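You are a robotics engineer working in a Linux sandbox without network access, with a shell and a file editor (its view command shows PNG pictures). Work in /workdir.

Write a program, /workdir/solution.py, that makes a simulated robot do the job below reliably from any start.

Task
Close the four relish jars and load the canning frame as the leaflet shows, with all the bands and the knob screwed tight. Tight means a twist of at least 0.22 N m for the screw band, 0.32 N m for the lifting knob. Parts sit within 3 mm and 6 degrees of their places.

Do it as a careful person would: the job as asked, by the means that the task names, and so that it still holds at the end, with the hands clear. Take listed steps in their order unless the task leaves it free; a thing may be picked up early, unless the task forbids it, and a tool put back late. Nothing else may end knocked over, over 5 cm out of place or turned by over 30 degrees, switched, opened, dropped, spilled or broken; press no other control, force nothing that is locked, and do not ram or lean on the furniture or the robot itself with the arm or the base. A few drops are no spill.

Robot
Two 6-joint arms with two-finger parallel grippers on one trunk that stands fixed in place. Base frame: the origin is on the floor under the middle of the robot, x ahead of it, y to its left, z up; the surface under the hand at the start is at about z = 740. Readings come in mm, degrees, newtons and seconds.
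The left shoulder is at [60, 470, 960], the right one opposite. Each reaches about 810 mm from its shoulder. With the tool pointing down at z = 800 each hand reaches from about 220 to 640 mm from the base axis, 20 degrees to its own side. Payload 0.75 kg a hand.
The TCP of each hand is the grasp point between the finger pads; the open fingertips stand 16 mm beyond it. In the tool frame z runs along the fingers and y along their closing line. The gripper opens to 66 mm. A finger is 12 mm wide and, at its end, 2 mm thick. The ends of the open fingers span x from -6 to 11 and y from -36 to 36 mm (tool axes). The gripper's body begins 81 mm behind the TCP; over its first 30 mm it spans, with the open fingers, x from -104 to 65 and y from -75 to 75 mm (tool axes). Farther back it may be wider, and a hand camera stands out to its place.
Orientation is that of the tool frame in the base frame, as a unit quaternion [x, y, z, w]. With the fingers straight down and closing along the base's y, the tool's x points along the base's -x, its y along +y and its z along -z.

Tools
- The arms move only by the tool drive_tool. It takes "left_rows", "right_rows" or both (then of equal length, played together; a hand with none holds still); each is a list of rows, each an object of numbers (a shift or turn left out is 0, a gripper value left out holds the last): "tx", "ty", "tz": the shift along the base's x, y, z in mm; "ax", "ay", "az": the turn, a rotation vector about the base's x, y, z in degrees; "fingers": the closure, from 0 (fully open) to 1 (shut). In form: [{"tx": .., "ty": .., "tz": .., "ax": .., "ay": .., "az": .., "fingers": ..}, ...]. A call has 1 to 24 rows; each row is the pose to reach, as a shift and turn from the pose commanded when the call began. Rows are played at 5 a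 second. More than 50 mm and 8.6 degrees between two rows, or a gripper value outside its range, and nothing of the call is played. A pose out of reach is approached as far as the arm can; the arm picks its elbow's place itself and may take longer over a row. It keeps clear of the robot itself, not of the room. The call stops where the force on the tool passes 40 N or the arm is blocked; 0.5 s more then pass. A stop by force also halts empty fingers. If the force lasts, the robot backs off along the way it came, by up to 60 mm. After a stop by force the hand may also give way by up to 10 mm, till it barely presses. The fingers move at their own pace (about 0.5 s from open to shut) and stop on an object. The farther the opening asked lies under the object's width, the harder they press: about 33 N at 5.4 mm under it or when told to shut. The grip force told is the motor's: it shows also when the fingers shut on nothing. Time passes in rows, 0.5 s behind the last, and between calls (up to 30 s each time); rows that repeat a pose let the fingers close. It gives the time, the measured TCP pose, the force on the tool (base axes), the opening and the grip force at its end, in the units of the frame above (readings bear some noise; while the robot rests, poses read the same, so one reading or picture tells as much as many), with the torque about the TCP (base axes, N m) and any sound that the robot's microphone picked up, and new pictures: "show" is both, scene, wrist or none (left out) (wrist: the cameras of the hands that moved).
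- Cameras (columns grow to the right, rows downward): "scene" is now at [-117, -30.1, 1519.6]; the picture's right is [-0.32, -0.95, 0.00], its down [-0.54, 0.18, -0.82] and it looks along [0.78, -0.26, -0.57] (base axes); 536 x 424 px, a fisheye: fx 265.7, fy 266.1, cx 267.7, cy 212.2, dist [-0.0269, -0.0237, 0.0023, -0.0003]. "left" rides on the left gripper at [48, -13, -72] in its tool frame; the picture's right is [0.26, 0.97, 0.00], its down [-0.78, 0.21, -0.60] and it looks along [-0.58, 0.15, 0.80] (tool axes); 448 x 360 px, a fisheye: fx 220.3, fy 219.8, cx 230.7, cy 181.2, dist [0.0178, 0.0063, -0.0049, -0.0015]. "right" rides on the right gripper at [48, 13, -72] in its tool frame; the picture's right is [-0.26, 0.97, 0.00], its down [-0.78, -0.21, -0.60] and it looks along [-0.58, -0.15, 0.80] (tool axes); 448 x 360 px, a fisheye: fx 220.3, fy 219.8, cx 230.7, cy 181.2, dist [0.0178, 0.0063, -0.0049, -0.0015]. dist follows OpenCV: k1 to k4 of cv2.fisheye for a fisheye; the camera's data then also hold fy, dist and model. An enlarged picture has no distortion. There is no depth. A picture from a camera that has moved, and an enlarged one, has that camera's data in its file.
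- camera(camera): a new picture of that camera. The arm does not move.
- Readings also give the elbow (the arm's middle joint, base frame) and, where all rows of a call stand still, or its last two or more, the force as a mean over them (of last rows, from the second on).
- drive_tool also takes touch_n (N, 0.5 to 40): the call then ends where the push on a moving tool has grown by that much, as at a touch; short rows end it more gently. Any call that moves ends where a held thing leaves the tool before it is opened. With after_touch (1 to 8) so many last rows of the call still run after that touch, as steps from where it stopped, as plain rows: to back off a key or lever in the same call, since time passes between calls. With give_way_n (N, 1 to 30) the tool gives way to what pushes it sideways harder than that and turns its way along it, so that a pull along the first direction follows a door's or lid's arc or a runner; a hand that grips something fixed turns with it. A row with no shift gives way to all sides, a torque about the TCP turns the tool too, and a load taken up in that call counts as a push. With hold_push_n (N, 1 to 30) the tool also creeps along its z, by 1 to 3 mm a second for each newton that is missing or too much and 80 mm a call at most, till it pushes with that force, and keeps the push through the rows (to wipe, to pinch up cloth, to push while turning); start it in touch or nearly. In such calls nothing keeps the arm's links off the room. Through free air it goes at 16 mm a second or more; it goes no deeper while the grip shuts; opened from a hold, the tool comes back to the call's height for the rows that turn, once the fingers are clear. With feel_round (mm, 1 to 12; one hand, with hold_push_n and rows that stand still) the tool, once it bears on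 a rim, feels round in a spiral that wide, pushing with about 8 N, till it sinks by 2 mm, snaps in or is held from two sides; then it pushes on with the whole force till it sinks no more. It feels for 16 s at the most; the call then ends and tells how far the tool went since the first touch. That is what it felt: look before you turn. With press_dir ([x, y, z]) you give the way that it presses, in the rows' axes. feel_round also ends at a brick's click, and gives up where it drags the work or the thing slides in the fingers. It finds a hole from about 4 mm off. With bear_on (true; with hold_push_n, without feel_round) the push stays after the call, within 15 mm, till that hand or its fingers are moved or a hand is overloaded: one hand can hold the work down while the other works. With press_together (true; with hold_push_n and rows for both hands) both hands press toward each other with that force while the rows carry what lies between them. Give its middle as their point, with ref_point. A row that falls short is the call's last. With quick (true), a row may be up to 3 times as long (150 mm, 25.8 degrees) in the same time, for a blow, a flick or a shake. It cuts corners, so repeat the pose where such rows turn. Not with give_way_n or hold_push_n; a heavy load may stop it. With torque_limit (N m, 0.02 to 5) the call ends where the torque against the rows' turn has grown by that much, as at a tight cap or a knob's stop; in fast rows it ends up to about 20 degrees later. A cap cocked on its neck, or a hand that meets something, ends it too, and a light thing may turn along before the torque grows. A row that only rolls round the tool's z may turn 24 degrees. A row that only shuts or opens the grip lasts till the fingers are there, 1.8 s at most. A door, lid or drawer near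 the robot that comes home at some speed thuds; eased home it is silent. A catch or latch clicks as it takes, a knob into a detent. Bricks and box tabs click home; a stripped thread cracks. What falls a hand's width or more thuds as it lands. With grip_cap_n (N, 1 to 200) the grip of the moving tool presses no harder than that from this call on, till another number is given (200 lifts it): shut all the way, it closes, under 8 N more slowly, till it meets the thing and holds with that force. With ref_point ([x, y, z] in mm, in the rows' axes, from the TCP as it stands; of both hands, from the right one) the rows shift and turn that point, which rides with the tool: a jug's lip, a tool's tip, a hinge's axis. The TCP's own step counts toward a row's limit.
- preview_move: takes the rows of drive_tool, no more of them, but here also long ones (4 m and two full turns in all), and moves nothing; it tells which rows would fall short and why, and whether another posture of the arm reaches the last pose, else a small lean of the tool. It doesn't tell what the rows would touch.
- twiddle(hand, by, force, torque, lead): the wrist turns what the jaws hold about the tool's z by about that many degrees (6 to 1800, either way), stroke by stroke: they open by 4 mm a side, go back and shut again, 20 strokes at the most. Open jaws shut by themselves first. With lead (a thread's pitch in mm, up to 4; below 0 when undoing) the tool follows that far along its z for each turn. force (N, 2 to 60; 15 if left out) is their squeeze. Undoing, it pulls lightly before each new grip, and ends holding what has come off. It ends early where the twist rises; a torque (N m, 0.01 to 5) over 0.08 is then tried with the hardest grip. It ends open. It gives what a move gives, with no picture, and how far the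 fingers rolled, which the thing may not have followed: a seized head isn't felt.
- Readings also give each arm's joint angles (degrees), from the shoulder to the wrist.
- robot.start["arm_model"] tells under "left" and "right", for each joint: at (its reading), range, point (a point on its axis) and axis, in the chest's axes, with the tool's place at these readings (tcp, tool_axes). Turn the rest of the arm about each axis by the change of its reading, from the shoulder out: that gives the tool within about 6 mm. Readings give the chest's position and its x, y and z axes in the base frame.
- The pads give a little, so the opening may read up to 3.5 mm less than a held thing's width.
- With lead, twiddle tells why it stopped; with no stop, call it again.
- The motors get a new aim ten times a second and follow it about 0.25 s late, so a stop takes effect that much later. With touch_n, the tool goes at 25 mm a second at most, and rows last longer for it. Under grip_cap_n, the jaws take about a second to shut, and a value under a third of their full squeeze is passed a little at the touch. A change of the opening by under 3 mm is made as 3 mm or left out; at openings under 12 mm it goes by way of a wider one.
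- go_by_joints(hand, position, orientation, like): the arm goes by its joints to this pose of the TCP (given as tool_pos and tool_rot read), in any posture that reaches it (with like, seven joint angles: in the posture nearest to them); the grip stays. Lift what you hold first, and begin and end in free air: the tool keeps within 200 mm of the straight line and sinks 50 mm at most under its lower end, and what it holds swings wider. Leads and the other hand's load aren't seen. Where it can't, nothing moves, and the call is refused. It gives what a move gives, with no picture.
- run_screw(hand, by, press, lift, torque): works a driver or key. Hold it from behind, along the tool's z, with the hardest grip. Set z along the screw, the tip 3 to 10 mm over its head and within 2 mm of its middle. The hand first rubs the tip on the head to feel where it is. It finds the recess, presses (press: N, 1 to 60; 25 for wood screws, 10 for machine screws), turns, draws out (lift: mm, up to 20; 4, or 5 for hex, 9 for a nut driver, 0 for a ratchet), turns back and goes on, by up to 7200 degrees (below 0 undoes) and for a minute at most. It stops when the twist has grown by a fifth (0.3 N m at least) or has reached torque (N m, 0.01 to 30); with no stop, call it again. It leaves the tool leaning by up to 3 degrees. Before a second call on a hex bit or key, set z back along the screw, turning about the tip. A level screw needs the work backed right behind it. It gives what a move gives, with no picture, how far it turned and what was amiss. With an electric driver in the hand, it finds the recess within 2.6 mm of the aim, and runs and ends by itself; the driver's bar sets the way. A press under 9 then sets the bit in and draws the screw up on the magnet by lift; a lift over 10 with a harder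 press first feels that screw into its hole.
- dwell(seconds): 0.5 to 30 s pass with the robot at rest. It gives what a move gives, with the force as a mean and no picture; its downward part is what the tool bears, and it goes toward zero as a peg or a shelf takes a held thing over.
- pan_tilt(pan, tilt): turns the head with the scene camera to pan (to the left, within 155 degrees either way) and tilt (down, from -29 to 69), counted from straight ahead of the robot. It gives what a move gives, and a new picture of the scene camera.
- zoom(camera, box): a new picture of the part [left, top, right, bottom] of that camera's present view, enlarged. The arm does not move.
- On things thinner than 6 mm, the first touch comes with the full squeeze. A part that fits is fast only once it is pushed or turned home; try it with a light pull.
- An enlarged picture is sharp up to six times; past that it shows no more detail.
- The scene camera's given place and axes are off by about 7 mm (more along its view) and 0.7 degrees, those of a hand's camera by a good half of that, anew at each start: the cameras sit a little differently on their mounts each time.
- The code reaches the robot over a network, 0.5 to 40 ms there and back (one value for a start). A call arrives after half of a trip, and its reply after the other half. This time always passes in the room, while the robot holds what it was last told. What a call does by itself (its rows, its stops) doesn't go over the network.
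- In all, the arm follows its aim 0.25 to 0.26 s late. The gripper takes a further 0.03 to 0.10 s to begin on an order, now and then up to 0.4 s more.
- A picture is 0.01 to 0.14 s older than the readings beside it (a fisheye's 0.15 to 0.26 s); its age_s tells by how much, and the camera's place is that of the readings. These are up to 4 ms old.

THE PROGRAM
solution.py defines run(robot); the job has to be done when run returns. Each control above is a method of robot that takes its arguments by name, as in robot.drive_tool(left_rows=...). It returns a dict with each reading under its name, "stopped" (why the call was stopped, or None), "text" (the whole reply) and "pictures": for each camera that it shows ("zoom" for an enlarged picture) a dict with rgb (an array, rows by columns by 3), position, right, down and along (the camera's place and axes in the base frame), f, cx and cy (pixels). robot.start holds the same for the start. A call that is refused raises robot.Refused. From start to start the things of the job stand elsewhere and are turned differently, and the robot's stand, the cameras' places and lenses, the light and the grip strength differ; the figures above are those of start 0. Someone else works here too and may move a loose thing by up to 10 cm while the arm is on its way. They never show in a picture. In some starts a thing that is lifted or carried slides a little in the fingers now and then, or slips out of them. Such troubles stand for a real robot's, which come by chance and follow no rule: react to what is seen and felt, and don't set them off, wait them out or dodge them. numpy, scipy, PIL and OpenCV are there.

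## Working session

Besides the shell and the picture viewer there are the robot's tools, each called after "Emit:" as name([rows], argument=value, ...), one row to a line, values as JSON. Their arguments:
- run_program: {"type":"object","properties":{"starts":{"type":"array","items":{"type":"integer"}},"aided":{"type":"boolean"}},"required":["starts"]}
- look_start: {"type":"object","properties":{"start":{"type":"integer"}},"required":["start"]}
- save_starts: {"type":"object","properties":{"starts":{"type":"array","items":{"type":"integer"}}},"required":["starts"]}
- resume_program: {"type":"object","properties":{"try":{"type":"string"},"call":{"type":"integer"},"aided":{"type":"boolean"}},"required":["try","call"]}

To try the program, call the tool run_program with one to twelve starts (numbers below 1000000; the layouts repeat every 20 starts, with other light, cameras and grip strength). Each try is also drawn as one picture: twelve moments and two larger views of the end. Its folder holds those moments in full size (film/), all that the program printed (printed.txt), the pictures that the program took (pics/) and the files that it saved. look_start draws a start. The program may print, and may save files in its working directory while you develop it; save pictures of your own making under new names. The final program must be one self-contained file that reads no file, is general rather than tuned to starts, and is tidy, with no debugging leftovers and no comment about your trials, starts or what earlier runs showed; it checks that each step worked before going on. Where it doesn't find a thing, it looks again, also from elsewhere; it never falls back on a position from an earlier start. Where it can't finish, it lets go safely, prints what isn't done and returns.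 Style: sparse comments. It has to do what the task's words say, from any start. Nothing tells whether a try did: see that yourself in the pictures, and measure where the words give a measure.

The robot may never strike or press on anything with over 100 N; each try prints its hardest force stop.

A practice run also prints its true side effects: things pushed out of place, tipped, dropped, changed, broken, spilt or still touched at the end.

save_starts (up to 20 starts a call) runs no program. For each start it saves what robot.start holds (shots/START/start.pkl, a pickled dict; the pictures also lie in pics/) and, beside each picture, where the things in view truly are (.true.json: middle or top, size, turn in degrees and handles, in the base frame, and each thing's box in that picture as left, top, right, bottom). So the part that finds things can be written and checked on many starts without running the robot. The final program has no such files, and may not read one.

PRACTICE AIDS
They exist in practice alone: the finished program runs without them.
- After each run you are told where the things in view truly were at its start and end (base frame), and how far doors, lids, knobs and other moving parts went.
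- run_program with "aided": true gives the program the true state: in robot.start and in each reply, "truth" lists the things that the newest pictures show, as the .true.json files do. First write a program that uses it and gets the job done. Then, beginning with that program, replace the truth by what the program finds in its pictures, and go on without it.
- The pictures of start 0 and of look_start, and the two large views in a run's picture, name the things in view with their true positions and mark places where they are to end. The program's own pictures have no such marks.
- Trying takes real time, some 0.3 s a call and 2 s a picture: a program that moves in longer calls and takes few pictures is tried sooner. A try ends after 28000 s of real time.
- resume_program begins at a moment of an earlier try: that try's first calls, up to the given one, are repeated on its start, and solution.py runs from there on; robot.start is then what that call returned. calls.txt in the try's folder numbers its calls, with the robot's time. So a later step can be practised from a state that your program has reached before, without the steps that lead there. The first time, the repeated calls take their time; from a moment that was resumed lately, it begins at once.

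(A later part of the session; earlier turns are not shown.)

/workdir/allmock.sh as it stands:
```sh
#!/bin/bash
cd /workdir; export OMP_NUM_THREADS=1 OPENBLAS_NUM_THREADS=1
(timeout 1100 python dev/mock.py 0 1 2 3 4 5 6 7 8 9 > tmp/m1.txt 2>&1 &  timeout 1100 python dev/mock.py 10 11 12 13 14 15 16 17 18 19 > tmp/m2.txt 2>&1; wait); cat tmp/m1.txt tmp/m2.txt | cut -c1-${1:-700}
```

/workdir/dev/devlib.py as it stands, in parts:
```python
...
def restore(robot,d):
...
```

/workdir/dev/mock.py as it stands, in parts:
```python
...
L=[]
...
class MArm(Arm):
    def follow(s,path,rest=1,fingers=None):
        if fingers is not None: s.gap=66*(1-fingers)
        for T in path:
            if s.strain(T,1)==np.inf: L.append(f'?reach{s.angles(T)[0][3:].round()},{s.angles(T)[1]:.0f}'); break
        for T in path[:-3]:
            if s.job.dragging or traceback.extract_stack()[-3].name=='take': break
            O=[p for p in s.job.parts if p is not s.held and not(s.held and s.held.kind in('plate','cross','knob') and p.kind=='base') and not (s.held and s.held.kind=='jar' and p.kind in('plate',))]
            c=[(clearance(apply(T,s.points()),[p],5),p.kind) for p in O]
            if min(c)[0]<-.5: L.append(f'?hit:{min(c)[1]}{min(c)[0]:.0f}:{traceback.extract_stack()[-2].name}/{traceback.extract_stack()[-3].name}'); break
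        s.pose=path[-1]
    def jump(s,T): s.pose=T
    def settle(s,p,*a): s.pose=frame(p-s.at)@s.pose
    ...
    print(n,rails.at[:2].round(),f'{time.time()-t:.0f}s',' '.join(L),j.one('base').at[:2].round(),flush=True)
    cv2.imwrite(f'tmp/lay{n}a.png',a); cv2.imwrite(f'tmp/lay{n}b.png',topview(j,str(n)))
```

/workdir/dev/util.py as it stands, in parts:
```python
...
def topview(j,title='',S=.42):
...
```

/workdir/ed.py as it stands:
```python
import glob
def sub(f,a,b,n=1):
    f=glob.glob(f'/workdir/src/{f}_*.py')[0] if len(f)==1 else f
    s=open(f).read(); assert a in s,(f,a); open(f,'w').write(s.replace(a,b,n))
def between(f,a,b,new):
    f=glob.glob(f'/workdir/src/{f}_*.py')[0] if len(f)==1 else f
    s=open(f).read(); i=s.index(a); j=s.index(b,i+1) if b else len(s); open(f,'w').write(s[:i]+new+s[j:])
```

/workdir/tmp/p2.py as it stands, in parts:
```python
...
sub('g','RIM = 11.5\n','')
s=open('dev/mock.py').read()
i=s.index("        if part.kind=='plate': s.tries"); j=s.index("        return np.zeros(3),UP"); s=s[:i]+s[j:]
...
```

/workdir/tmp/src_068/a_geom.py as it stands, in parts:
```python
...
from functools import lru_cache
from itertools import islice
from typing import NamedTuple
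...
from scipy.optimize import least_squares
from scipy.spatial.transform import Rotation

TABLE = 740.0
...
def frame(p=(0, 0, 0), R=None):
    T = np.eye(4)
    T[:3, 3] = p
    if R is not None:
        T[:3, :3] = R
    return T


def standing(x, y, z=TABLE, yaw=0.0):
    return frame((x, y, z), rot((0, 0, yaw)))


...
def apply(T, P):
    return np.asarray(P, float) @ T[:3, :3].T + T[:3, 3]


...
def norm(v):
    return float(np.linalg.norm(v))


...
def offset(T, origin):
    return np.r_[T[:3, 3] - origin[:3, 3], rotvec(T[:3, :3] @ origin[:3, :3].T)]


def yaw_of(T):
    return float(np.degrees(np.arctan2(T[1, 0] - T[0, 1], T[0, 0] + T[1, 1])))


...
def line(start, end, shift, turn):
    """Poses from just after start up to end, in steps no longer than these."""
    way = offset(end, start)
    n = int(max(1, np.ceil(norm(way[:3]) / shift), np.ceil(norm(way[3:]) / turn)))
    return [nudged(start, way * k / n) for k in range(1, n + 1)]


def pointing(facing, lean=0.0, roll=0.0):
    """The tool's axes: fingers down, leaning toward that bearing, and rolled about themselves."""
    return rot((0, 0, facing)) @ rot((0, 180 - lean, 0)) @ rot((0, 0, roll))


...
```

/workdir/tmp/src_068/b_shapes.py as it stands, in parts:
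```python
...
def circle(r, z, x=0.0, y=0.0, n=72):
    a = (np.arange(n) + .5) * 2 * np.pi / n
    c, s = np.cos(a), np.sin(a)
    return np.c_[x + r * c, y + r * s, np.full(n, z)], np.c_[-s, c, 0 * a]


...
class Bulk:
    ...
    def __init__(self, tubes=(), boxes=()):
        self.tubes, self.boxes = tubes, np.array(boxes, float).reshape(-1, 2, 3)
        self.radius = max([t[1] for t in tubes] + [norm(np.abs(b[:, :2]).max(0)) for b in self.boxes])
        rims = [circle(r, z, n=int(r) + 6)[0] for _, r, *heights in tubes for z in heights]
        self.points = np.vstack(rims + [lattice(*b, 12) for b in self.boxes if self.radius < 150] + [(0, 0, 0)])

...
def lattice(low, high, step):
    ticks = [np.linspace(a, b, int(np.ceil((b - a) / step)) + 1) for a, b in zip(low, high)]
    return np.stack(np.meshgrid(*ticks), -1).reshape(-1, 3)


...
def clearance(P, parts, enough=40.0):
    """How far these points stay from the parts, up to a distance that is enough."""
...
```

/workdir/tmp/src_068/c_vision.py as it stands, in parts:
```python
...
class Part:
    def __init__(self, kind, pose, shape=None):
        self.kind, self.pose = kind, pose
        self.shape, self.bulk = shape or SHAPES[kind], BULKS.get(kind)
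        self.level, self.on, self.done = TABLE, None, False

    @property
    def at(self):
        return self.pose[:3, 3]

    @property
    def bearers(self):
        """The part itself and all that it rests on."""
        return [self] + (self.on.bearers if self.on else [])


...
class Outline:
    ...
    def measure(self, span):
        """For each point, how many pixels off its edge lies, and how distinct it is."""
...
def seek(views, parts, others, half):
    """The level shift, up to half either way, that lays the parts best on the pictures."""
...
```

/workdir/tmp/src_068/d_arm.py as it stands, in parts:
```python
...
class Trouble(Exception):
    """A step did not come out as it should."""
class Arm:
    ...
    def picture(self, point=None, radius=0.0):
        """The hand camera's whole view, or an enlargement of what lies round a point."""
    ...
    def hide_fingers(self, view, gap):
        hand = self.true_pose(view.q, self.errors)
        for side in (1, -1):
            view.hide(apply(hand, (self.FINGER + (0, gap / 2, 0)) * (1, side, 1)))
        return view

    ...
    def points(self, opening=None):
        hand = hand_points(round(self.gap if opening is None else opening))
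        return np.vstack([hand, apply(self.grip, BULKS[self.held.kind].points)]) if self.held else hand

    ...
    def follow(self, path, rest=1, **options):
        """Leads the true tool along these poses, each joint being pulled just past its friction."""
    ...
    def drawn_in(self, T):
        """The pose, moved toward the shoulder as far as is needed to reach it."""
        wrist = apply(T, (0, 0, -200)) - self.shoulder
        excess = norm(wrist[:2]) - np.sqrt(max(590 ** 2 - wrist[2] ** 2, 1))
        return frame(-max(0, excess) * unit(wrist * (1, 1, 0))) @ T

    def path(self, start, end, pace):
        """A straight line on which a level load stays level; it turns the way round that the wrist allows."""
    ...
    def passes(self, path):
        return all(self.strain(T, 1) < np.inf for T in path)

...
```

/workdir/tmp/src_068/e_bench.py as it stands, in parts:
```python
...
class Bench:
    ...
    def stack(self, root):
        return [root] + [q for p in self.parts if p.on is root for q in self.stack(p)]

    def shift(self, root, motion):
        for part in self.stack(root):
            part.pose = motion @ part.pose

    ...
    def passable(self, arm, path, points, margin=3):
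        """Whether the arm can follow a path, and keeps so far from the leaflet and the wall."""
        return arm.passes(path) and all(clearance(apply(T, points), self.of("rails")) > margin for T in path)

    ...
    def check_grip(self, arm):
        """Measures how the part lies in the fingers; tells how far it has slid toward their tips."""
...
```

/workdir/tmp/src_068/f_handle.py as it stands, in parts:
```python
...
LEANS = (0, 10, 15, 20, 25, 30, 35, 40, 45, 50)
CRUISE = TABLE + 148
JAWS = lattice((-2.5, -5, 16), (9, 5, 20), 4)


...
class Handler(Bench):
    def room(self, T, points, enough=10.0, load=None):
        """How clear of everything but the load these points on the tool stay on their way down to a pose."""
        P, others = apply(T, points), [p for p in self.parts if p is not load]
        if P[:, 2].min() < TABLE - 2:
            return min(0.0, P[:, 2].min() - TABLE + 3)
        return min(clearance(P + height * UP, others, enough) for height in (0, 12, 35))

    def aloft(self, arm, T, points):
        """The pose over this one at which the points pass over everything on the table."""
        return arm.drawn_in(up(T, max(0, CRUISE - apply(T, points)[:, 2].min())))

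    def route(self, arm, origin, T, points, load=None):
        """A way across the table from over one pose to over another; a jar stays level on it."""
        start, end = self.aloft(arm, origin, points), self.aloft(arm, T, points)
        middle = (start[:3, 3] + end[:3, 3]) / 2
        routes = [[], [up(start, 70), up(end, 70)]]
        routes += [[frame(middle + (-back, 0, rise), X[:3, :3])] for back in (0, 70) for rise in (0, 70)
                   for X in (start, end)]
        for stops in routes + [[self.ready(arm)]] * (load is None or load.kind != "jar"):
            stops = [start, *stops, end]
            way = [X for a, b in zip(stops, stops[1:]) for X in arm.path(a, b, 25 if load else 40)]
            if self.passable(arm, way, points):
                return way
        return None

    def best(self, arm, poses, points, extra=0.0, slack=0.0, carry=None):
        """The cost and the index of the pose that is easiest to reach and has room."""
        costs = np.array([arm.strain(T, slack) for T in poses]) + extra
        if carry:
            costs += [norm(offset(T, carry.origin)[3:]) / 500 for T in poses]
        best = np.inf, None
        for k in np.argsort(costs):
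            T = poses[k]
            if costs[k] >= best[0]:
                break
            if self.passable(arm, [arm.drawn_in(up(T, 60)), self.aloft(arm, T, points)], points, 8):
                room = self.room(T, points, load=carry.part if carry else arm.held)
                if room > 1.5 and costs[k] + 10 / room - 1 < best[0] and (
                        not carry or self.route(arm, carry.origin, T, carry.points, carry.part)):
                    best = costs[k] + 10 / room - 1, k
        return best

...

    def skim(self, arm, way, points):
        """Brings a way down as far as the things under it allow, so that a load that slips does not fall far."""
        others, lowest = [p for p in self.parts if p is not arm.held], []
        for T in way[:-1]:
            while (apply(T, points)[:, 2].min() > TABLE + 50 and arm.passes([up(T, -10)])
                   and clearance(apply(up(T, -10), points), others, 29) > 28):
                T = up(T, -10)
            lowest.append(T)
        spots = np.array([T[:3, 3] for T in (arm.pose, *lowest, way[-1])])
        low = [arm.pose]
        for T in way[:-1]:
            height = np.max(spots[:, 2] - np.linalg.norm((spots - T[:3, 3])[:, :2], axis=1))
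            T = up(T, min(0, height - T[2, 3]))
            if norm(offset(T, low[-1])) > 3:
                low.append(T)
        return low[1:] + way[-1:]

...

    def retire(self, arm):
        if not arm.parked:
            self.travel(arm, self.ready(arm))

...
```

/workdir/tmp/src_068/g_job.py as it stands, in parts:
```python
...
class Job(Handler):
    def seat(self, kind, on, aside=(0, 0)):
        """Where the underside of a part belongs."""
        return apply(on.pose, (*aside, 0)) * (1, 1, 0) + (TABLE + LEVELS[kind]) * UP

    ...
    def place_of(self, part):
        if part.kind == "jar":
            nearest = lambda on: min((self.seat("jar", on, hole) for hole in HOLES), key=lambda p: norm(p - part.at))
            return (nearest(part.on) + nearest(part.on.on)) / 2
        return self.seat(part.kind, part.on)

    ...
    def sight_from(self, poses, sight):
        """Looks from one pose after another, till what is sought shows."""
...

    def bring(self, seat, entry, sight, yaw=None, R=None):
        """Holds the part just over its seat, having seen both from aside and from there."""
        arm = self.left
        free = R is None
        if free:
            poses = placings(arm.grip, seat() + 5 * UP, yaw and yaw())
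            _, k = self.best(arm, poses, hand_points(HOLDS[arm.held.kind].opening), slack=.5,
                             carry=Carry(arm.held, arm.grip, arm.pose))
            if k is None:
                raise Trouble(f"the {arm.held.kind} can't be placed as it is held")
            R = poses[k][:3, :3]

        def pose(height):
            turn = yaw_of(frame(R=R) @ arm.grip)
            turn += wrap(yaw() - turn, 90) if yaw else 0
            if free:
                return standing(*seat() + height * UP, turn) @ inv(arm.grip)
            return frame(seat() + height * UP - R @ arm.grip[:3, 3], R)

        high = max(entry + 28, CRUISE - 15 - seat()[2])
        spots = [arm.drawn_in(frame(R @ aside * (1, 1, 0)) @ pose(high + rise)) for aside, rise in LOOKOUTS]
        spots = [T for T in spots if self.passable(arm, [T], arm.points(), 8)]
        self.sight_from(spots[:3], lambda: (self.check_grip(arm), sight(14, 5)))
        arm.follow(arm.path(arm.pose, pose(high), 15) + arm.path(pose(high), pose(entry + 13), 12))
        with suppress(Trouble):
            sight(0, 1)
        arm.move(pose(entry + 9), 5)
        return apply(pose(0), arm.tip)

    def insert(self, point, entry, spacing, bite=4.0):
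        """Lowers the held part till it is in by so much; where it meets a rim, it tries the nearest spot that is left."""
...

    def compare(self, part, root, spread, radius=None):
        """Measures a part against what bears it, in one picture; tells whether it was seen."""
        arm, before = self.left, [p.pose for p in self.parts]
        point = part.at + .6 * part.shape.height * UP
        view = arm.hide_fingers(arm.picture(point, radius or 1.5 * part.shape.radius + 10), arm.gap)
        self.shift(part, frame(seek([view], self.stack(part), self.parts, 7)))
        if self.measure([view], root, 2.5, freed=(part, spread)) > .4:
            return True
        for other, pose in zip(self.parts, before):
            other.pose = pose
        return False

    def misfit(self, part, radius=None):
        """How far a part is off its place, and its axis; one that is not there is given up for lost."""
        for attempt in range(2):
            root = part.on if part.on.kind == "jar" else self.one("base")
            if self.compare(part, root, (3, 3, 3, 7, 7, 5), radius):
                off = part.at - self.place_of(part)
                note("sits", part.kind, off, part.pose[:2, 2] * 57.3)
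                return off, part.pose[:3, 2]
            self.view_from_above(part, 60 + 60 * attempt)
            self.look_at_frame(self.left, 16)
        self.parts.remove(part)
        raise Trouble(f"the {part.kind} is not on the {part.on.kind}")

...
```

```bash
cd /workdir && python - <<'E'
from ed import *
sub('a','''from scipy.spatial.transform import Rotation
''','''from scipy.sparse import csr_matrix
from scipy.sparse.csgraph import dijkstra
from scipy.spatial import KDTree
from scipy.spatial.transform import Rotation
''')
sub('a','''def pointing(''','''def resampled(points, n):
    """So many points at even steps along a line of points, from just after its start."""
    covered = np.r_[0, np.cumsum(np.linalg.norm(np.diff(points, axis=0), axis=1))]
    return np.transpose([np.interp(np.arange(1, n + 1) / n * covered[-1], covered, c) for c in points.T])


def pointing(''')
sub('b','''for b in self.boxes if self.radius < 150]''','''for b in self.boxes if b[1, 2] < 40]''')
between('f','    def skim(self','    def retire(self','''    def track(self, arm, start, end):
        """A line between two spots on which the load has bare table under it as far as can be."""
        low, high = self.top
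        spots = lattice((*low, TABLE), (*high, TABLE), 10)[:, :2]
        tree, reach = KDTree(spots), np.linalg.norm(spots - arm.shoulder[:2], axis=1)
        first, last = ends = tree.query([start, end])[1]
        costs = 1 + 30 * ((reach > max(570, *reach[ends])) | (reach < min(300, *reach[ends])))
        costs += 4 * np.any((spots < low + 55) | (spots > high - (135, 55)), 1)
        for part in (p for p in self.parts if p is not arm.held):
            outline = KDTree(apply(part.pose, part.bulk.points)[:, :2])
            costs += 4 * (outline.query(spots)[0] < min(arm.held.bulk.radius, 90) + 14)
        a, b = tree.query_pairs(24, output_type="ndarray").T
        links = csr_matrix((np.linalg.norm(spots[a] - spots[b], axis=1) * (costs[a] + costs[b]), (a, b)), (tree.n,) * 2)
        onward, stops = dijkstra(links, False, last, True)[1], [first]
        while stops[-1] != last:
            stops.append(onward[stops[-1]])
        return np.vstack([start, spots[stops[2:-2]], end])

    def detour(self, arm, T):
        """The way to a pose with the load led along its track."""
        under = lambda X: (X @ arm.grip)[:2, 3]
        track = self.track(arm, under(arm.pose), under(T))
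        length = np.linalg.norm(np.diff(track, axis=0), axis=1).sum()
        way = arm.path(arm.pose, T, PACE * (norm(offset(T, arm.pose)[:3]) + 1) / (length + 1))
        return [frame((*spot - under(X), 0)) @ X for X, spot in zip(way, resampled(track, len(way)))]

    def skim(self, arm, way, T, points):
        """Brings a way down as far as the things under it allow, so that a load that slips does not fall far."""
        others, low = [p for p in self.parts if p is not arm.held], []
        for X in (arm.pose, *way):
            heights = np.arange(TABLE + 26, CRUISE + 6, 6) - apply(X, points)[:, 2].min()
            for X in (arm.drawn_in(up(X, height)) for height in heights):
                if arm.passes([X]) and clearance(apply(up(X, -8), points), others, 12) > 11:
                    break
            low.append(X)
        spots = np.array([X[:3, 3] for X in (arm.pose, *low, T)])
        slope = lambda X: np.max(spots[:, 2] - 1.5 * np.linalg.norm((spots - X[:3, 3])[:, :2], axis=1)) - X[2, 3]
        stops = [arm.pose] + [arm.drawn_in(up(X, slope(X))) for X in low] + [T]
        return [X for a, b in zip(stops, stops[1:]) if norm(offset(b, a)) > 1 or b is T for X in line(a, b, 1.3 * PACE, 8)]

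    def way_to(self, arm, T, points):
        """Up, across and down to a pose; with a load, low over the table."""
        self.use(arm)
        if arm.held:
            way = self.skim(arm, self.detour(arm, T), T, points)
            if self.passable(arm, way, points):
                return way
        way = self.route(arm, arm.pose, T, points, arm.held)
        if not way:
            raise Trouble(f"the {arm.side} arm has no way there")
        if arm.held and self.passable(arm, skimmed := self.skim(arm, way, T, points), points):
            return skimmed
        rise = self.aloft(arm, arm.pose, points)[2, 3] - arm.pose[2, 3]
        return arm.path(arm.pose, up(arm.pose, rise), 18) * (rise > 2) + way + arm.path(way[-1], T, 22)

    def travel(self, arm, T, opening=None):
        way = self.way_to(arm, T, arm.points(max(arm.gap, opening or 0)))
        arm.follow(way, fingers=None if opening is None else 1 - opening / 66)

''')
sub('f','''CRUISE = TABLE + 148
''','''CRUISE = TABLE + 148
PACE = 13.0
''')
sub('f','''arm.path(arm.pose, up(arm.pose, rise), 18) * (rise > 2)''','''arm.path(arm.pose, up(arm.pose, rise), 18) * int(rise > 2)''')
sub('f','''arm.path(a, b, 25 if load else 40)''','''arm.path(a, b, 25 if load else 40)''')
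between('g','        high = max(entry + 28','        with suppress(Trouble):','''        lookouts = [(R @ aside * (1, 1, 0), max(entry + 28, CRUISE - 15 - seat()[2]) + rise) for aside, rise in LOOKOUTS]
        if arm.held.kind == "jar":
            lookouts.insert(0, (np.zeros(3), entry + 22))
            self.draw_near(pose(entry + 22), sight)
        spots = (arm.drawn_in(frame(aside) @ pose(height)) for aside, height in lookouts)
        spots = (T for T in spots if self.passable(arm, [T], arm.points(), 8))
        self.sight_from(islice(spots, 3), lambda: (self.check_grip(arm), sight(14, 5)))
        over = pose(max(entry + 20, (arm.pose @ arm.grip)[2, 3] - seat()[2]))
        arm.follow(arm.path(arm.pose, over, 15) + arm.path(over, pose(entry + 13), 12))
''')
sub('g','''    def bring(self''','''    def draw_near(self, T, sight):
        """Carries a jar up to the frame, and looks at both before lifting it over the edge."""
        arm, base = self.left, self.one("base")
        outside = lambda X: np.abs((inv(base.pose) @ X @ arm.grip)[:2, 3]).max() > 128
        way = list(takewhile(outside, self.way_to(arm, T, arm.points())))
        if way:
            arm.follow(way)
            self.check_grip(arm)
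            with suppress(Trouble):
                sight(14, 5)

    def bring(self''')
sub('a','from itertools import islice','from itertools import islice, takewhile')
between('g','    def compare(self','    def misfit(self','''    def compare(self, part, root, spread, radius=None):
        """Measures a part against what bears it, in one picture; tells whether it was seen."""
        arm, before = self.left, [p.pose for p in self.parts]
        point = part.at + .6 * part.shape.height * UP
        view = arm.hide_fingers(arm.picture(point, radius or 1.5 * part.shape.radius + 10), arm.gap)
        in_place = standing(*self.place_of(part), yaw_of(part.pose)) @ inv(part.pose)
        best = .4, before
        for motion in in_place, frame(seek([view], self.stack(part), self.parts, 7)):
            self.shift(part, motion)
            share = self.measure([view], root, 2.5, freed=(part, spread))
            if share > best[0]:
                best = share, [p.pose for p in self.parts]
            self.restore(before)
        self.restore(best[1])
        return best[1] is not before

''')
sub('e','''    @property
    def top(self):''','''    def restore(self, poses):
        for part, pose in zip(self.parts, poses):
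            part.pose = pose

    @property
    def top(self):''')
E
grep -n "def topview" -A22 dev/util.py
```

```text
30:def topview(j,title='',S=.42):
31-    W,H=int(1250*S),int(620*S); im=np.full((H,W,3),255,np.uint8)
32-    px=lambda p:(int((690-p[1])*S),int((850-p[0])*S))
33-    lo,hi=j.top; cv2.rectangle(im,px(lo),px(hi),(150,150,150),1)
34-    for r,c in((475,(0,200,0)),(584,(0,0,255)),(722,(200,200,255))): cv2.circle(im,px((60,470)),int(r*S),c,1)
35-    for r,c in((584,(0,0,255)),(722,(200,200,255))): cv2.circle(im,px((60,-470)),int(r*S),c,1)
36-    col=dict(base=(200,80,0),plate=(120,120,120),jar=(0,190,220),ring=(0,0,220),lid=(200,200,0),band=(0,120,170),cross=(60,60,60),knob=(0,0,0),rails=(0,90,140))
37-    for p in j.parts:
38-        B=p.bulk
39-        for t in B.tubes: cv2.circle(im,px(p.at),int(t[1]*S),col[p.kind],1,cv2.LINE_AA)
40-        for a,b in B.boxes:
41-            cv2.polylines(im,[np.int32([px(q) for q in apply(p.pose,[(a[0],a[1],0),(a[0],b[1],0),(b[0],b[1],0),(b[0],a[1],0)])])],True,col[p.kind],1,cv2.LINE_AA)
42-    cv2.putText(im,title,(4,H-6),0,.5,(0,0,0),1)
43-    return im
```

```bash
cd /workdir && python - <<'E'
from ed import *
sub('dev/mock.py','''        s.pose=path[-1]
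''','''        if s.held and len(path)>4 and traceback.extract_stack()[-2].name in('travel','draw_near'):
            P=np.array([apply(T@s.grip,(0,0,0)) for T in [s.pose]+list(path)]); TR.append((s.held.kind,P,topview(s.job,f'{s.side} {s.held.kind}')))
            if P[:,2].max()>885 and s.held.kind in('jar',) or np.median(P[:,2])>885 and len(P)>22: L.append(f'^high:{s.held.kind}')
        s.pose=path[-1]
''')
sub('dev/mock.py','L=[]\n','L=[]; TR=[]\n')
sub('dev/mock.py',"    cv2.imwrite(f'tmp/lay{n}a.png',a)","""    ims=[]
    for k,P,im in TR:
        for p in P: cv2.circle(im,(int((690-p[1])*.42),int((850-p[0])*.42)),2,(0,160,0) if p[2]<772 else (0,160,255) if p[2]<805 else (0,0,255),-1)
        ims.append(im[30:230,20:-40])
    ims=[ims[k] for k in np.unique(np.linspace(0,len(ims)-1,24).round().astype(int))] if ims else []; TR.clear()
    if ims: ims+=[ims[0]*0]*(-len(ims)%4); cv2.imwrite(f'tmp/tr{n}.png',np.vstack([np.hstack(ims[i:i+4]) for i in range(0,len(ims),4)]))
    cv2.imwrite(f'tmp/lay{n}a.png',a)""")
E
time python dev/mock.py 18 17 | cut -c1-900
```

```text
18 [424.  50.] 45s sw480,420,570,560,400,500 sw480,420,570,560,400,500 p40 ^high:plate DRAGl40>530 j0 j0 DRAGl0>470 jL20 j0 jL40 j0 r0 r0 r0 ?hit:base-7:travel/sight_from rL15 r0 ?hit:jar-7:travel/sight_from rL25 r0 ?hit:jar-2:travel/sight_from lR10 l25 ?hit:jar-9:travel/sight_from lR10 l25 ?hit:plate-2:travel/sight_from lR10 l25 ?hit:jar-5:travel/sight_from lR10 l25 ?hit:jar-3:travel/sight_from bR20 b20 ?hit:lid-2:travel/sight_from bR10 b25 ?hit:base-5:travel/sight_from bR20 b20 ?hit:plate-6:travel/sight_from bR10 b25 ?hit:lid-3:travel/sight_from cR20 cL35 c10 ?hit:band-1:travel/sight_from kR20 kL20 k0 ?hit:band-4:travel/sight_from [510. 335.]
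17 [425.  46.] 38s sw480,420,570,560,400,500 sw480,420,570,560,400,500 DRAGr45>706 p40 ^high:plate DRAGl40>574 j0 j0 DRAGl0>473 j0 jL35 ^high:jar j0 r0 r0 ?hit:jar-1:travel/sight_from r0 r0 ?hit:jar-9:travel/sight_from r0 r0 ?hit:jar-2:travel/sight_from rL25 r0 lR15 l25 ?hit:jar-8:travel/sight_from lR15 l20 ^high:lid lR15 l25 ?hit:ring-1:travel/sight_from lR15 l20 bR15 b25 ?hit:plate-4:travel/sight_from bR25 b15 ?hit:band-1:travel/sight_from bR15 b25 ?hit:jar-3:travel/sight_from bR15 b20 ?hit:lid-1:travel/sight_from cR25 cL35 c10 ?hit:band-2:travel/sight_from kR15 kL20 k0 ?hit:band-4:travel/sight_from [514. 336.]
real	1m23.689s
user	1m23.332s
sys	0m0.190s
```

```bash
cd /workdir && python - <<'E'
from ed import *
sub('f','''        for X in (arm.pose, *way):
            heights = np.arange(TABLE + 26, CRUISE + 6, 6) - apply(X, points)[:, 2].min()
            for X in (arm.drawn_in(up(X, height)) for height in heights):
                if''','''        for over in (arm.pose, *way):
            for height in np.arange(TABLE + 26, CRUISE + 6, 6) - apply(over, points)[:, 2].min():
                X = arm.drawn_in(up(over, height))
                if''')
E
time python dev/mock.py 17 18 | cut -c1-900
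```

```text
17 [425.  46.] 43s sw480,420,570,560,400,500 sw480,420,570,560,400,500 DRAGr45>706 p40 DRAGl40>574 j0 j0 DRAGl0>473 j0 jL35 ^high:jar j0 r0 r0 r0 r0 r0 r0 rL25 r0 lR15 l25 lR15 l20 lR15 l25 lR15 l20 bR15 b25 bR25 b15 bR15 b25 bR15 b20 cR25 cL35 c10 kR15 kL20 k0 [514. 336.]
18 [424.  50.] 45s sw480,420,570,560,400,500 sw480,420,570,560,400,500 p40 ^high:plate DRAGl40>530 j0 j0 DRAGl0>470 jL20 j0 jL40 j0 r0 r0 r0 rL15 r0 rL25 r0 lR10 l25 lR10 l25 lR10 l25 lR10 l25 bR20 b20 bR10 b25 bR20 b20 bR10 b25 cR20 cL35 c10 kR20 kL20 k0 [510. 335.]
real	1m28.490s
user	1m28.232s
sys	0m0.144s
```

View /workdir/tmp/tr17.png

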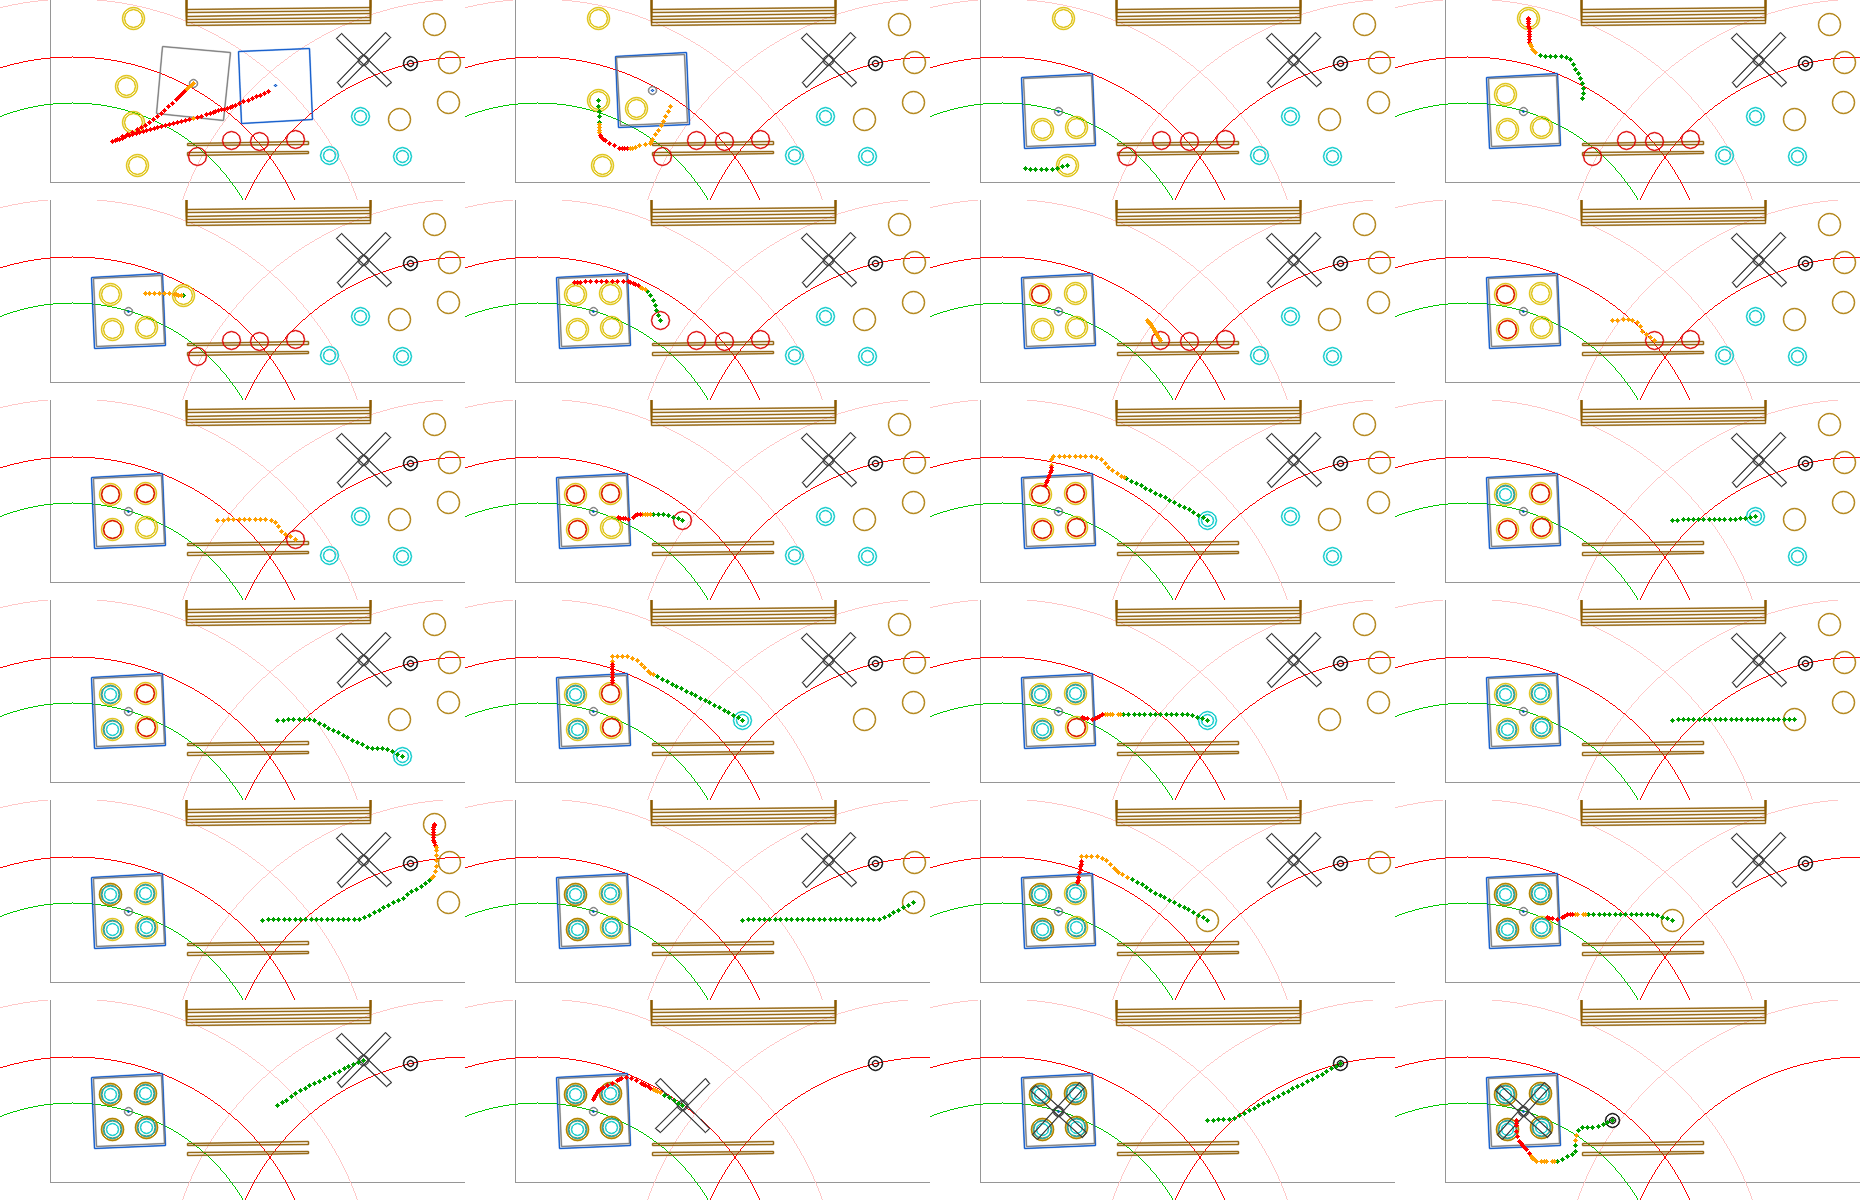

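```bash
cd /workdir && python - <<'E'
from ed import *
sub('f','''            for height in np.arange(TABLE + 26, CRUISE + 6, 6) - apply(over, points)[:, 2].min():
                X = arm.drawn_in(up(over, height))
                if arm.passes([X]) and clearance(apply(up(X, -8), points), others, 12) > 11:
                    break
            low.append(X)
''','''            heights = np.arange(TABLE + 26, CRUISE + 6, 6) - apply(over, points)[:, 2].min()
            poses = [arm.drawn_in(up(over, height)) for height in heights]
            enough = min(room(poses[-1]), clearance(apply(up(poses[0], 12), points), self.of("rails"), 12)) - 1
            low.append(next((X for X in poses if arm.passes([X]) and room(X) > enough), poses[-1]))
''')
sub('f','''        for over in (arm.pose, *way):''','''        room = lambda X: clearance(apply(up(X, -8), points), others, 12)
        for over in (arm.pose, *way):''')
sub('f','''            outline = KDTree(apply(part.pose, part.bulk.points)[:, :2])
            costs += 4 * (outline.query(spots)[0] < min(arm.held.bulk.radius, 90) + 14)
''','''            P = apply(part.pose, part.bulk.points)
            for things in P, P[P[:, 2] > TABLE + 45]:
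                costs += 4 * (KDTree(things[:, :2]).query(spots)[0] < min(arm.held.bulk.radius, 90) + 16)
''')
sub('f','''                if room > 1.5 and costs[k] + 10 / room - 1 < best[0] and (
                        not carry or self.route(arm, carry.origin, T, carry.points, carry.part)):
                    best = costs[k] + 10 / room - 1, k
''','''                cost = costs[k] + 10 / room - 1 if room > 1.5 else np.inf
                if carry and cost < best[0]:
                    way = self.route(arm, carry.origin, T, carry.points, carry.part)
                    cost += roundabout(np.array([X[:3, 3] for X in way])) / 60 if way else np.inf
                if cost < best[0]:
                    best = cost, k
''')
sub('a','''def resampled(points, n):
    """So many points at even steps along a line of points, from just after its start."""
    covered = np.r_[0, np.cumsum(np.linalg.norm(np.diff(points, axis=0), axis=1))]
    return np.transpose([np.interp(np.arange(1, n + 1) / n * covered[-1], covered, c) for c in points.T])
''','''def mileage(points):
    return np.r_[0, np.cumsum(np.linalg.norm(np.diff(points, axis=0), axis=1))]


def roundabout(points):
    """How much longer a line of points is than a straight one."""
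    return mileage(points)[-1] - norm(points[-1] - points[0])


def resampled(points, n):
    """So many points at even steps along a line of points, from just after its start."""
    covered = mileage(points)
    return np.transpose([np.interp(np.arange(1, n + 1) / n * covered[-1], covered, c) for c in points.T])
''')
sub('f','''        length = np.linalg.norm(np.diff(track, axis=0), axis=1).sum()
        way = arm.path(arm.pose, T, PACE * (norm(offset(T, arm.pose)[:3]) + 1) / (length + 1))
''','''        way = arm.path(arm.pose, T, PACE * (norm(offset(T, arm.pose)[:3]) + 1) / (mileage(track)[-1] + 1))
''')
sub('dev/mock.py',"ims=[ims[k] for k in np.unique(np.linspace(0,len(ims)-1,24).round().astype(int))] if ims else []; TR.clear()","ims=[im for im,t in zip(ims,TR) if t[0] in('plate','jar')][:12]; TR.clear()")
E
./allmock.sh 420
```

```text
0 [425.  49.] 49s sw480,420,570,560,400,500 sw480,420,570,560,400,500 DRAGl40>669 p30 DRAGl30>540 j0 j0 DRAGl0>456 jL10 j0 jL35 j0 DRAGl0>450 r0 r0 r0 r0 rL15 r0 rL25 r0 lR20 l20 lR15 l25 lR20 l20 lR15 l25 bR15 b25 bR15 b25 bR15 b25 bR15 b25 cR20 cL25 c10 kR15 kL25 k0 [493. 348.]
1 [424.  -3.] 49s sw480,420,570,560,400,500 sw480,420,570,560,400,500 DRAGr25>715 p45 DRAGl45>614 j0 j10 j25 j30 DRAGl20>468 r0 r0 r0 r0 rL20 r0 rR20 rL20 r0 lR20 l20 lR20 l20 lR20 l20 lR20 l20 bR20 b20 bR20 b20 bR20 b20 bR20 b20 cR20 cL25 c0 kR40 kL10 k0 [508. 337.]
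2 [424.  50.] 51s sw480,420,570,560,400,500 sw480,420,570,560,400,500 p40 DRAGl40>569 j0 j0 DRAGl0>534 j0 DRAGl0>475 jL35 j0 DRAGl0>470 r0 r0 r0 rL30 r0 lR15 l25 lR15 l25 lR15 l25 lR15 l25 bR15 b25 bR15 b25 bR20 b20 bR15 b25 cR20 cL30 c10 kR15 kL25 k0 [519. 366.]
3 [425. 100.] 42s sw480,420,570,560,400,500 sw480,420,570,560,400,500 DRAGl40>667 p30 DRAGl35>513 j0 j0 j0 jL40 j0 DRAGl0>470 r0 r0 r0 rL25 r0 lR20 l15 lR15 l25 lR15 l25 lR15 l25 bR15 b25 bR15 b25 bR15 b25 bR15 b25 cR25 cL30 c10 kR35 kL10 k0 [528. 434.]
4 [425. 149.] 40s sw480,420,570,560,400,500 sw480,420,570,560,400,500 p30 DRAGl30>523 j0 j0 DRAGl10>466 jL15 j0 jL40 j0 rL25 r0 r0 r0 rL10 r0 r0 lR25 l15 lR25 l15 lR30 l15 lR25 l15 b25 bR0 b15 bR0 b15 bR10 b15 cR25 cL20 c10 kR0 kL15 k0 [521. 401.]
5 [424. 199.] 27s sw480,420,570,560,400,500 sw480,420,570,560,400,500 DRAGl15>590 p10 DRAGl15>516 j0 j0 jL10 j0 DRAGl0>474 j0 rL25 r0 rL10 r0 r0 r0 r0 l15 lR0 l15 lR10 l10 lR10 l10 b25 bR10 b10 bR0 b15 bR0 b15 cR30 c10 kR25 k0 [533. 436.]
6 [374.  99.] 34s sw480,420,545,560,400,500 sw480,420,545,535,400,500 DRAGl30>625 p15 DRAGl20>514 j0 j0 DRAGl0>474 j0 jL10 j0 DRAGl0>464 rL0 r0 r0 r0 rL15 r0 lR0 l20 lR0 l20 lR0 l20 lR0 l20 bR10 b15 bR0 b20 bR0 b20 bR0 b20 cR15 cL25 c10 kR35 k0 [513. 370.]
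7 [425. 145.] 38s sw480,420,570,560,400,500 sw480,420,570,560,400,500 DRAGl25>629 p20 DRAGl25>545 j0 j0 DRAGl0>476 jL15 j0 jL35 j0 r0 r0 r0 r0 r0 r0 r0 l25 lR0 l15 lR0 l15 lR0 l15 bR0 b15 bR0 b15 bR30 b15 bR10 b15 cR30 cL25 c10 kR10 kL15 k0 [535. 445.]
8 [424.  -4.] 51s sw480,420,570,560,400,500 sw480,420,570,560,400,500 DRAGr30>712 p45 DRAGl40>561 j0 j0 j10 DRAGl10>467 jL35 j0 r0 r0 rL10 r0 rL15 r0 rR15 rL20 r0 lR15 l20 lR15 l20 lR15 l20 lR15 l20 bR15 b20 bR25 b15 bR15 b25 bR15 b20 cR15 cL30 c10 kR15 kL20 k0 [505. 328.]
9 [424.  46.] 36s sw480,420,570,560,400,500 sw480,420,570,560,400,500 p50 DRAGl45>570 j0 DRAGl0>547 j0 j0 DRAGl0>475 jL20 j0 r0 r0 r0 r0 r0 rL35 r0 lR15 l20 lR15 l20 lR20 l20 lR30 l15 bR15 b20 bR20 b20 bR20 b20 bR15 b20 cR20 cL40 c10 kR20 kL20 k0 [517. 342.]
10 [425. 146.] 26s sw480,420,570,560,400,500 sw480,420,570,560,400,500 DRAGl25>612 p15 DRAGl10>543 j0 j0 DRAGl0>489 j0 jL10 j0 DRAGl0>469 r0 rL25 r0 r0 r0 r0 l15 lR35 l10 lR0 l15 lR10 l15 bR10 b15 bR0 b15 bR0 b15 bR0 b15 cR40 c10 kR0 kL15 k0 [526. 411.]
11 [325.  50.] 28s sw480,420,470,485,400,500 sw480,420,470,560,400,500 DRAGr15>595 p10 DRAGl15>468 j0 j0 j0 j0 DRAGl0>460 r0 r0 r0 r0 r0 r0 r0 lR0 l10 lR0 l10 lR0 l10 lR0 l10 bR0 b10 bR0 b10 bR0 b10 bR0 b10 cR10 c10 kR10 k0 [498. 330.]
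12 [324.  49.] 29s sw480,420,470,535,400,500 sw480,420,470,560,400,500 DRAGr15>622 p15 DRAGl15>508 j0 j0 j0 j0 ^high:jar DRAGl0>455 r0 r0 r0 r0 rR10 r0 lR0 l10 lR0 l10 lR0 l10 lR0 l10 bR0 b15 bR0 b15 bR0 b10 bR0 b15 cR15 c10 kR10 k0 [496. 338.]
13 [374.  99.] 27s sw480,420,545,560,400,500 sw480,420,545,460,400,500 DRAGl35>620 p15 DRAGl15>504 j0 j0 j0 DRAGl0>469 jL15 j0 DRAGl0>461 r0 r0 r0 r0 r0 l25 l15 lR0 l20 lR0 l20 bR0 b20 bR0 b20 bR0 b20 bR0 b20 cR20 c10 kR0 kL20 k0 [508. 361.]
14 [325.  -0.] 33s sw480,420,470,385,400,500 sw480,420,470,560,400,500 DRAGr0>660 p25 DRAGl30>469 j0 j0 j0 j0 DRAGl0>433 r0 r0 r0 r0 rR10 r0 lR0 l10 lR0 l10 lR0 l10 lR0 l10 bR0 b10 bR0 b10 bR0 b10 bR0 b10 cR15 c10 kR10 k0 [469. 327.]
15 [424.  99.] 46s sw480,420,570,560,400,500 sw480,420,570,560,400,500 DRAGl30>645 p25 DRAGl35>580 j0 j0 j15 j30 DRAGl10>552 DRAGl0>472 r0 r0 r0 r0 rL10 r0 l25 lR15 l25 lR15 l25 lR15 l25 bR15 b25 bR15 b25 bR15 b25 bR15 b25 cR25 cL30 c10 kR10 kL25 k0 [531. 442.]
16 [374.  46.] 32s sw480,420,520,560,400,500 sw480,420,520,560,400,500 DRAGl25>641 p20 DRAGl20>522 j0 j0 j0 DRAGl0>468 jL10 j0 DRAGl0>458 r0 r0 r0 r0 r0 rL20 r0 lR10 l15 lR10 l15 lR10 l15 lR10 l15 bR10 b15 bR10 b15 bR10 b15 bR10 b15 cR20 c10 kR25 k0 [507. 370.]
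17 [425.  46.] 49s sw480,420,570,560,400,500 sw480,420,570,560,400,500 DRAGr45>706 p45 DRAGl40>574 j0 j0 DRAGl0>473 j0 jL35 j0 r0 r0 r0 r0 r0 r0 rL25 r0 lR15 l25 lR15 l20 lR15 l25 lR15 l20 bR15 b25 bR25 b15 bR15 b25 bR15 b20 cR25 cL35 c10 kR15 kL20 k0 [514. 336.]
18 [424.  50.] 54s sw480,420,570,560,400,500 sw480,420,570,560,400,500 p40 ^high:plate DRAGl40>530 j0 j0 DRAGl0>470 jL20 j0 jL40 j0 r0 r0 r0 rL15 r0 rL25 r0 lR10 l25 lR10 l25 lR10 l25 lR10 l25 bR20 b20 bR10 b25 bR20 b20 bR10 b25 cR20 cL35 c10 kR20 kL20 k0 [510. 335.]
19 [374.  96.] 25s sw480,420,545,560,400,500 sw480,420,545,485,400,500 DRAGl20>608 p15 DRAGl10>508 j0 j0 DRAGl0>469 j0 j0 r0 r0 r0 rL10 r0 rL15 r0 l20 lR0 l20 lR0 l20 lR0 l20 bR10 b15 bR0 b20 bR0 b20 bR0 b20 cR20 c10 kR0 kL20 k0 [507. 328.]
```

```bash
cd /workdir && python - <<'E'
import cv2,numpy as np
ims=[cv2.imread(f'tmp/tr{n}.png') for n in (17,18,12,1)]
ims=[np.pad(i,((0,max(0,400-i.shape[0])),(0,0),(0,0)))[:400] for i in ims]
ims=[np.hstack([i[:,k*465:k*465+330] for k in range(4)]) for i in ims]
cv2.imwrite('tmp/a.png',np.vstack(ims))
E
```

```text
(no output)
```

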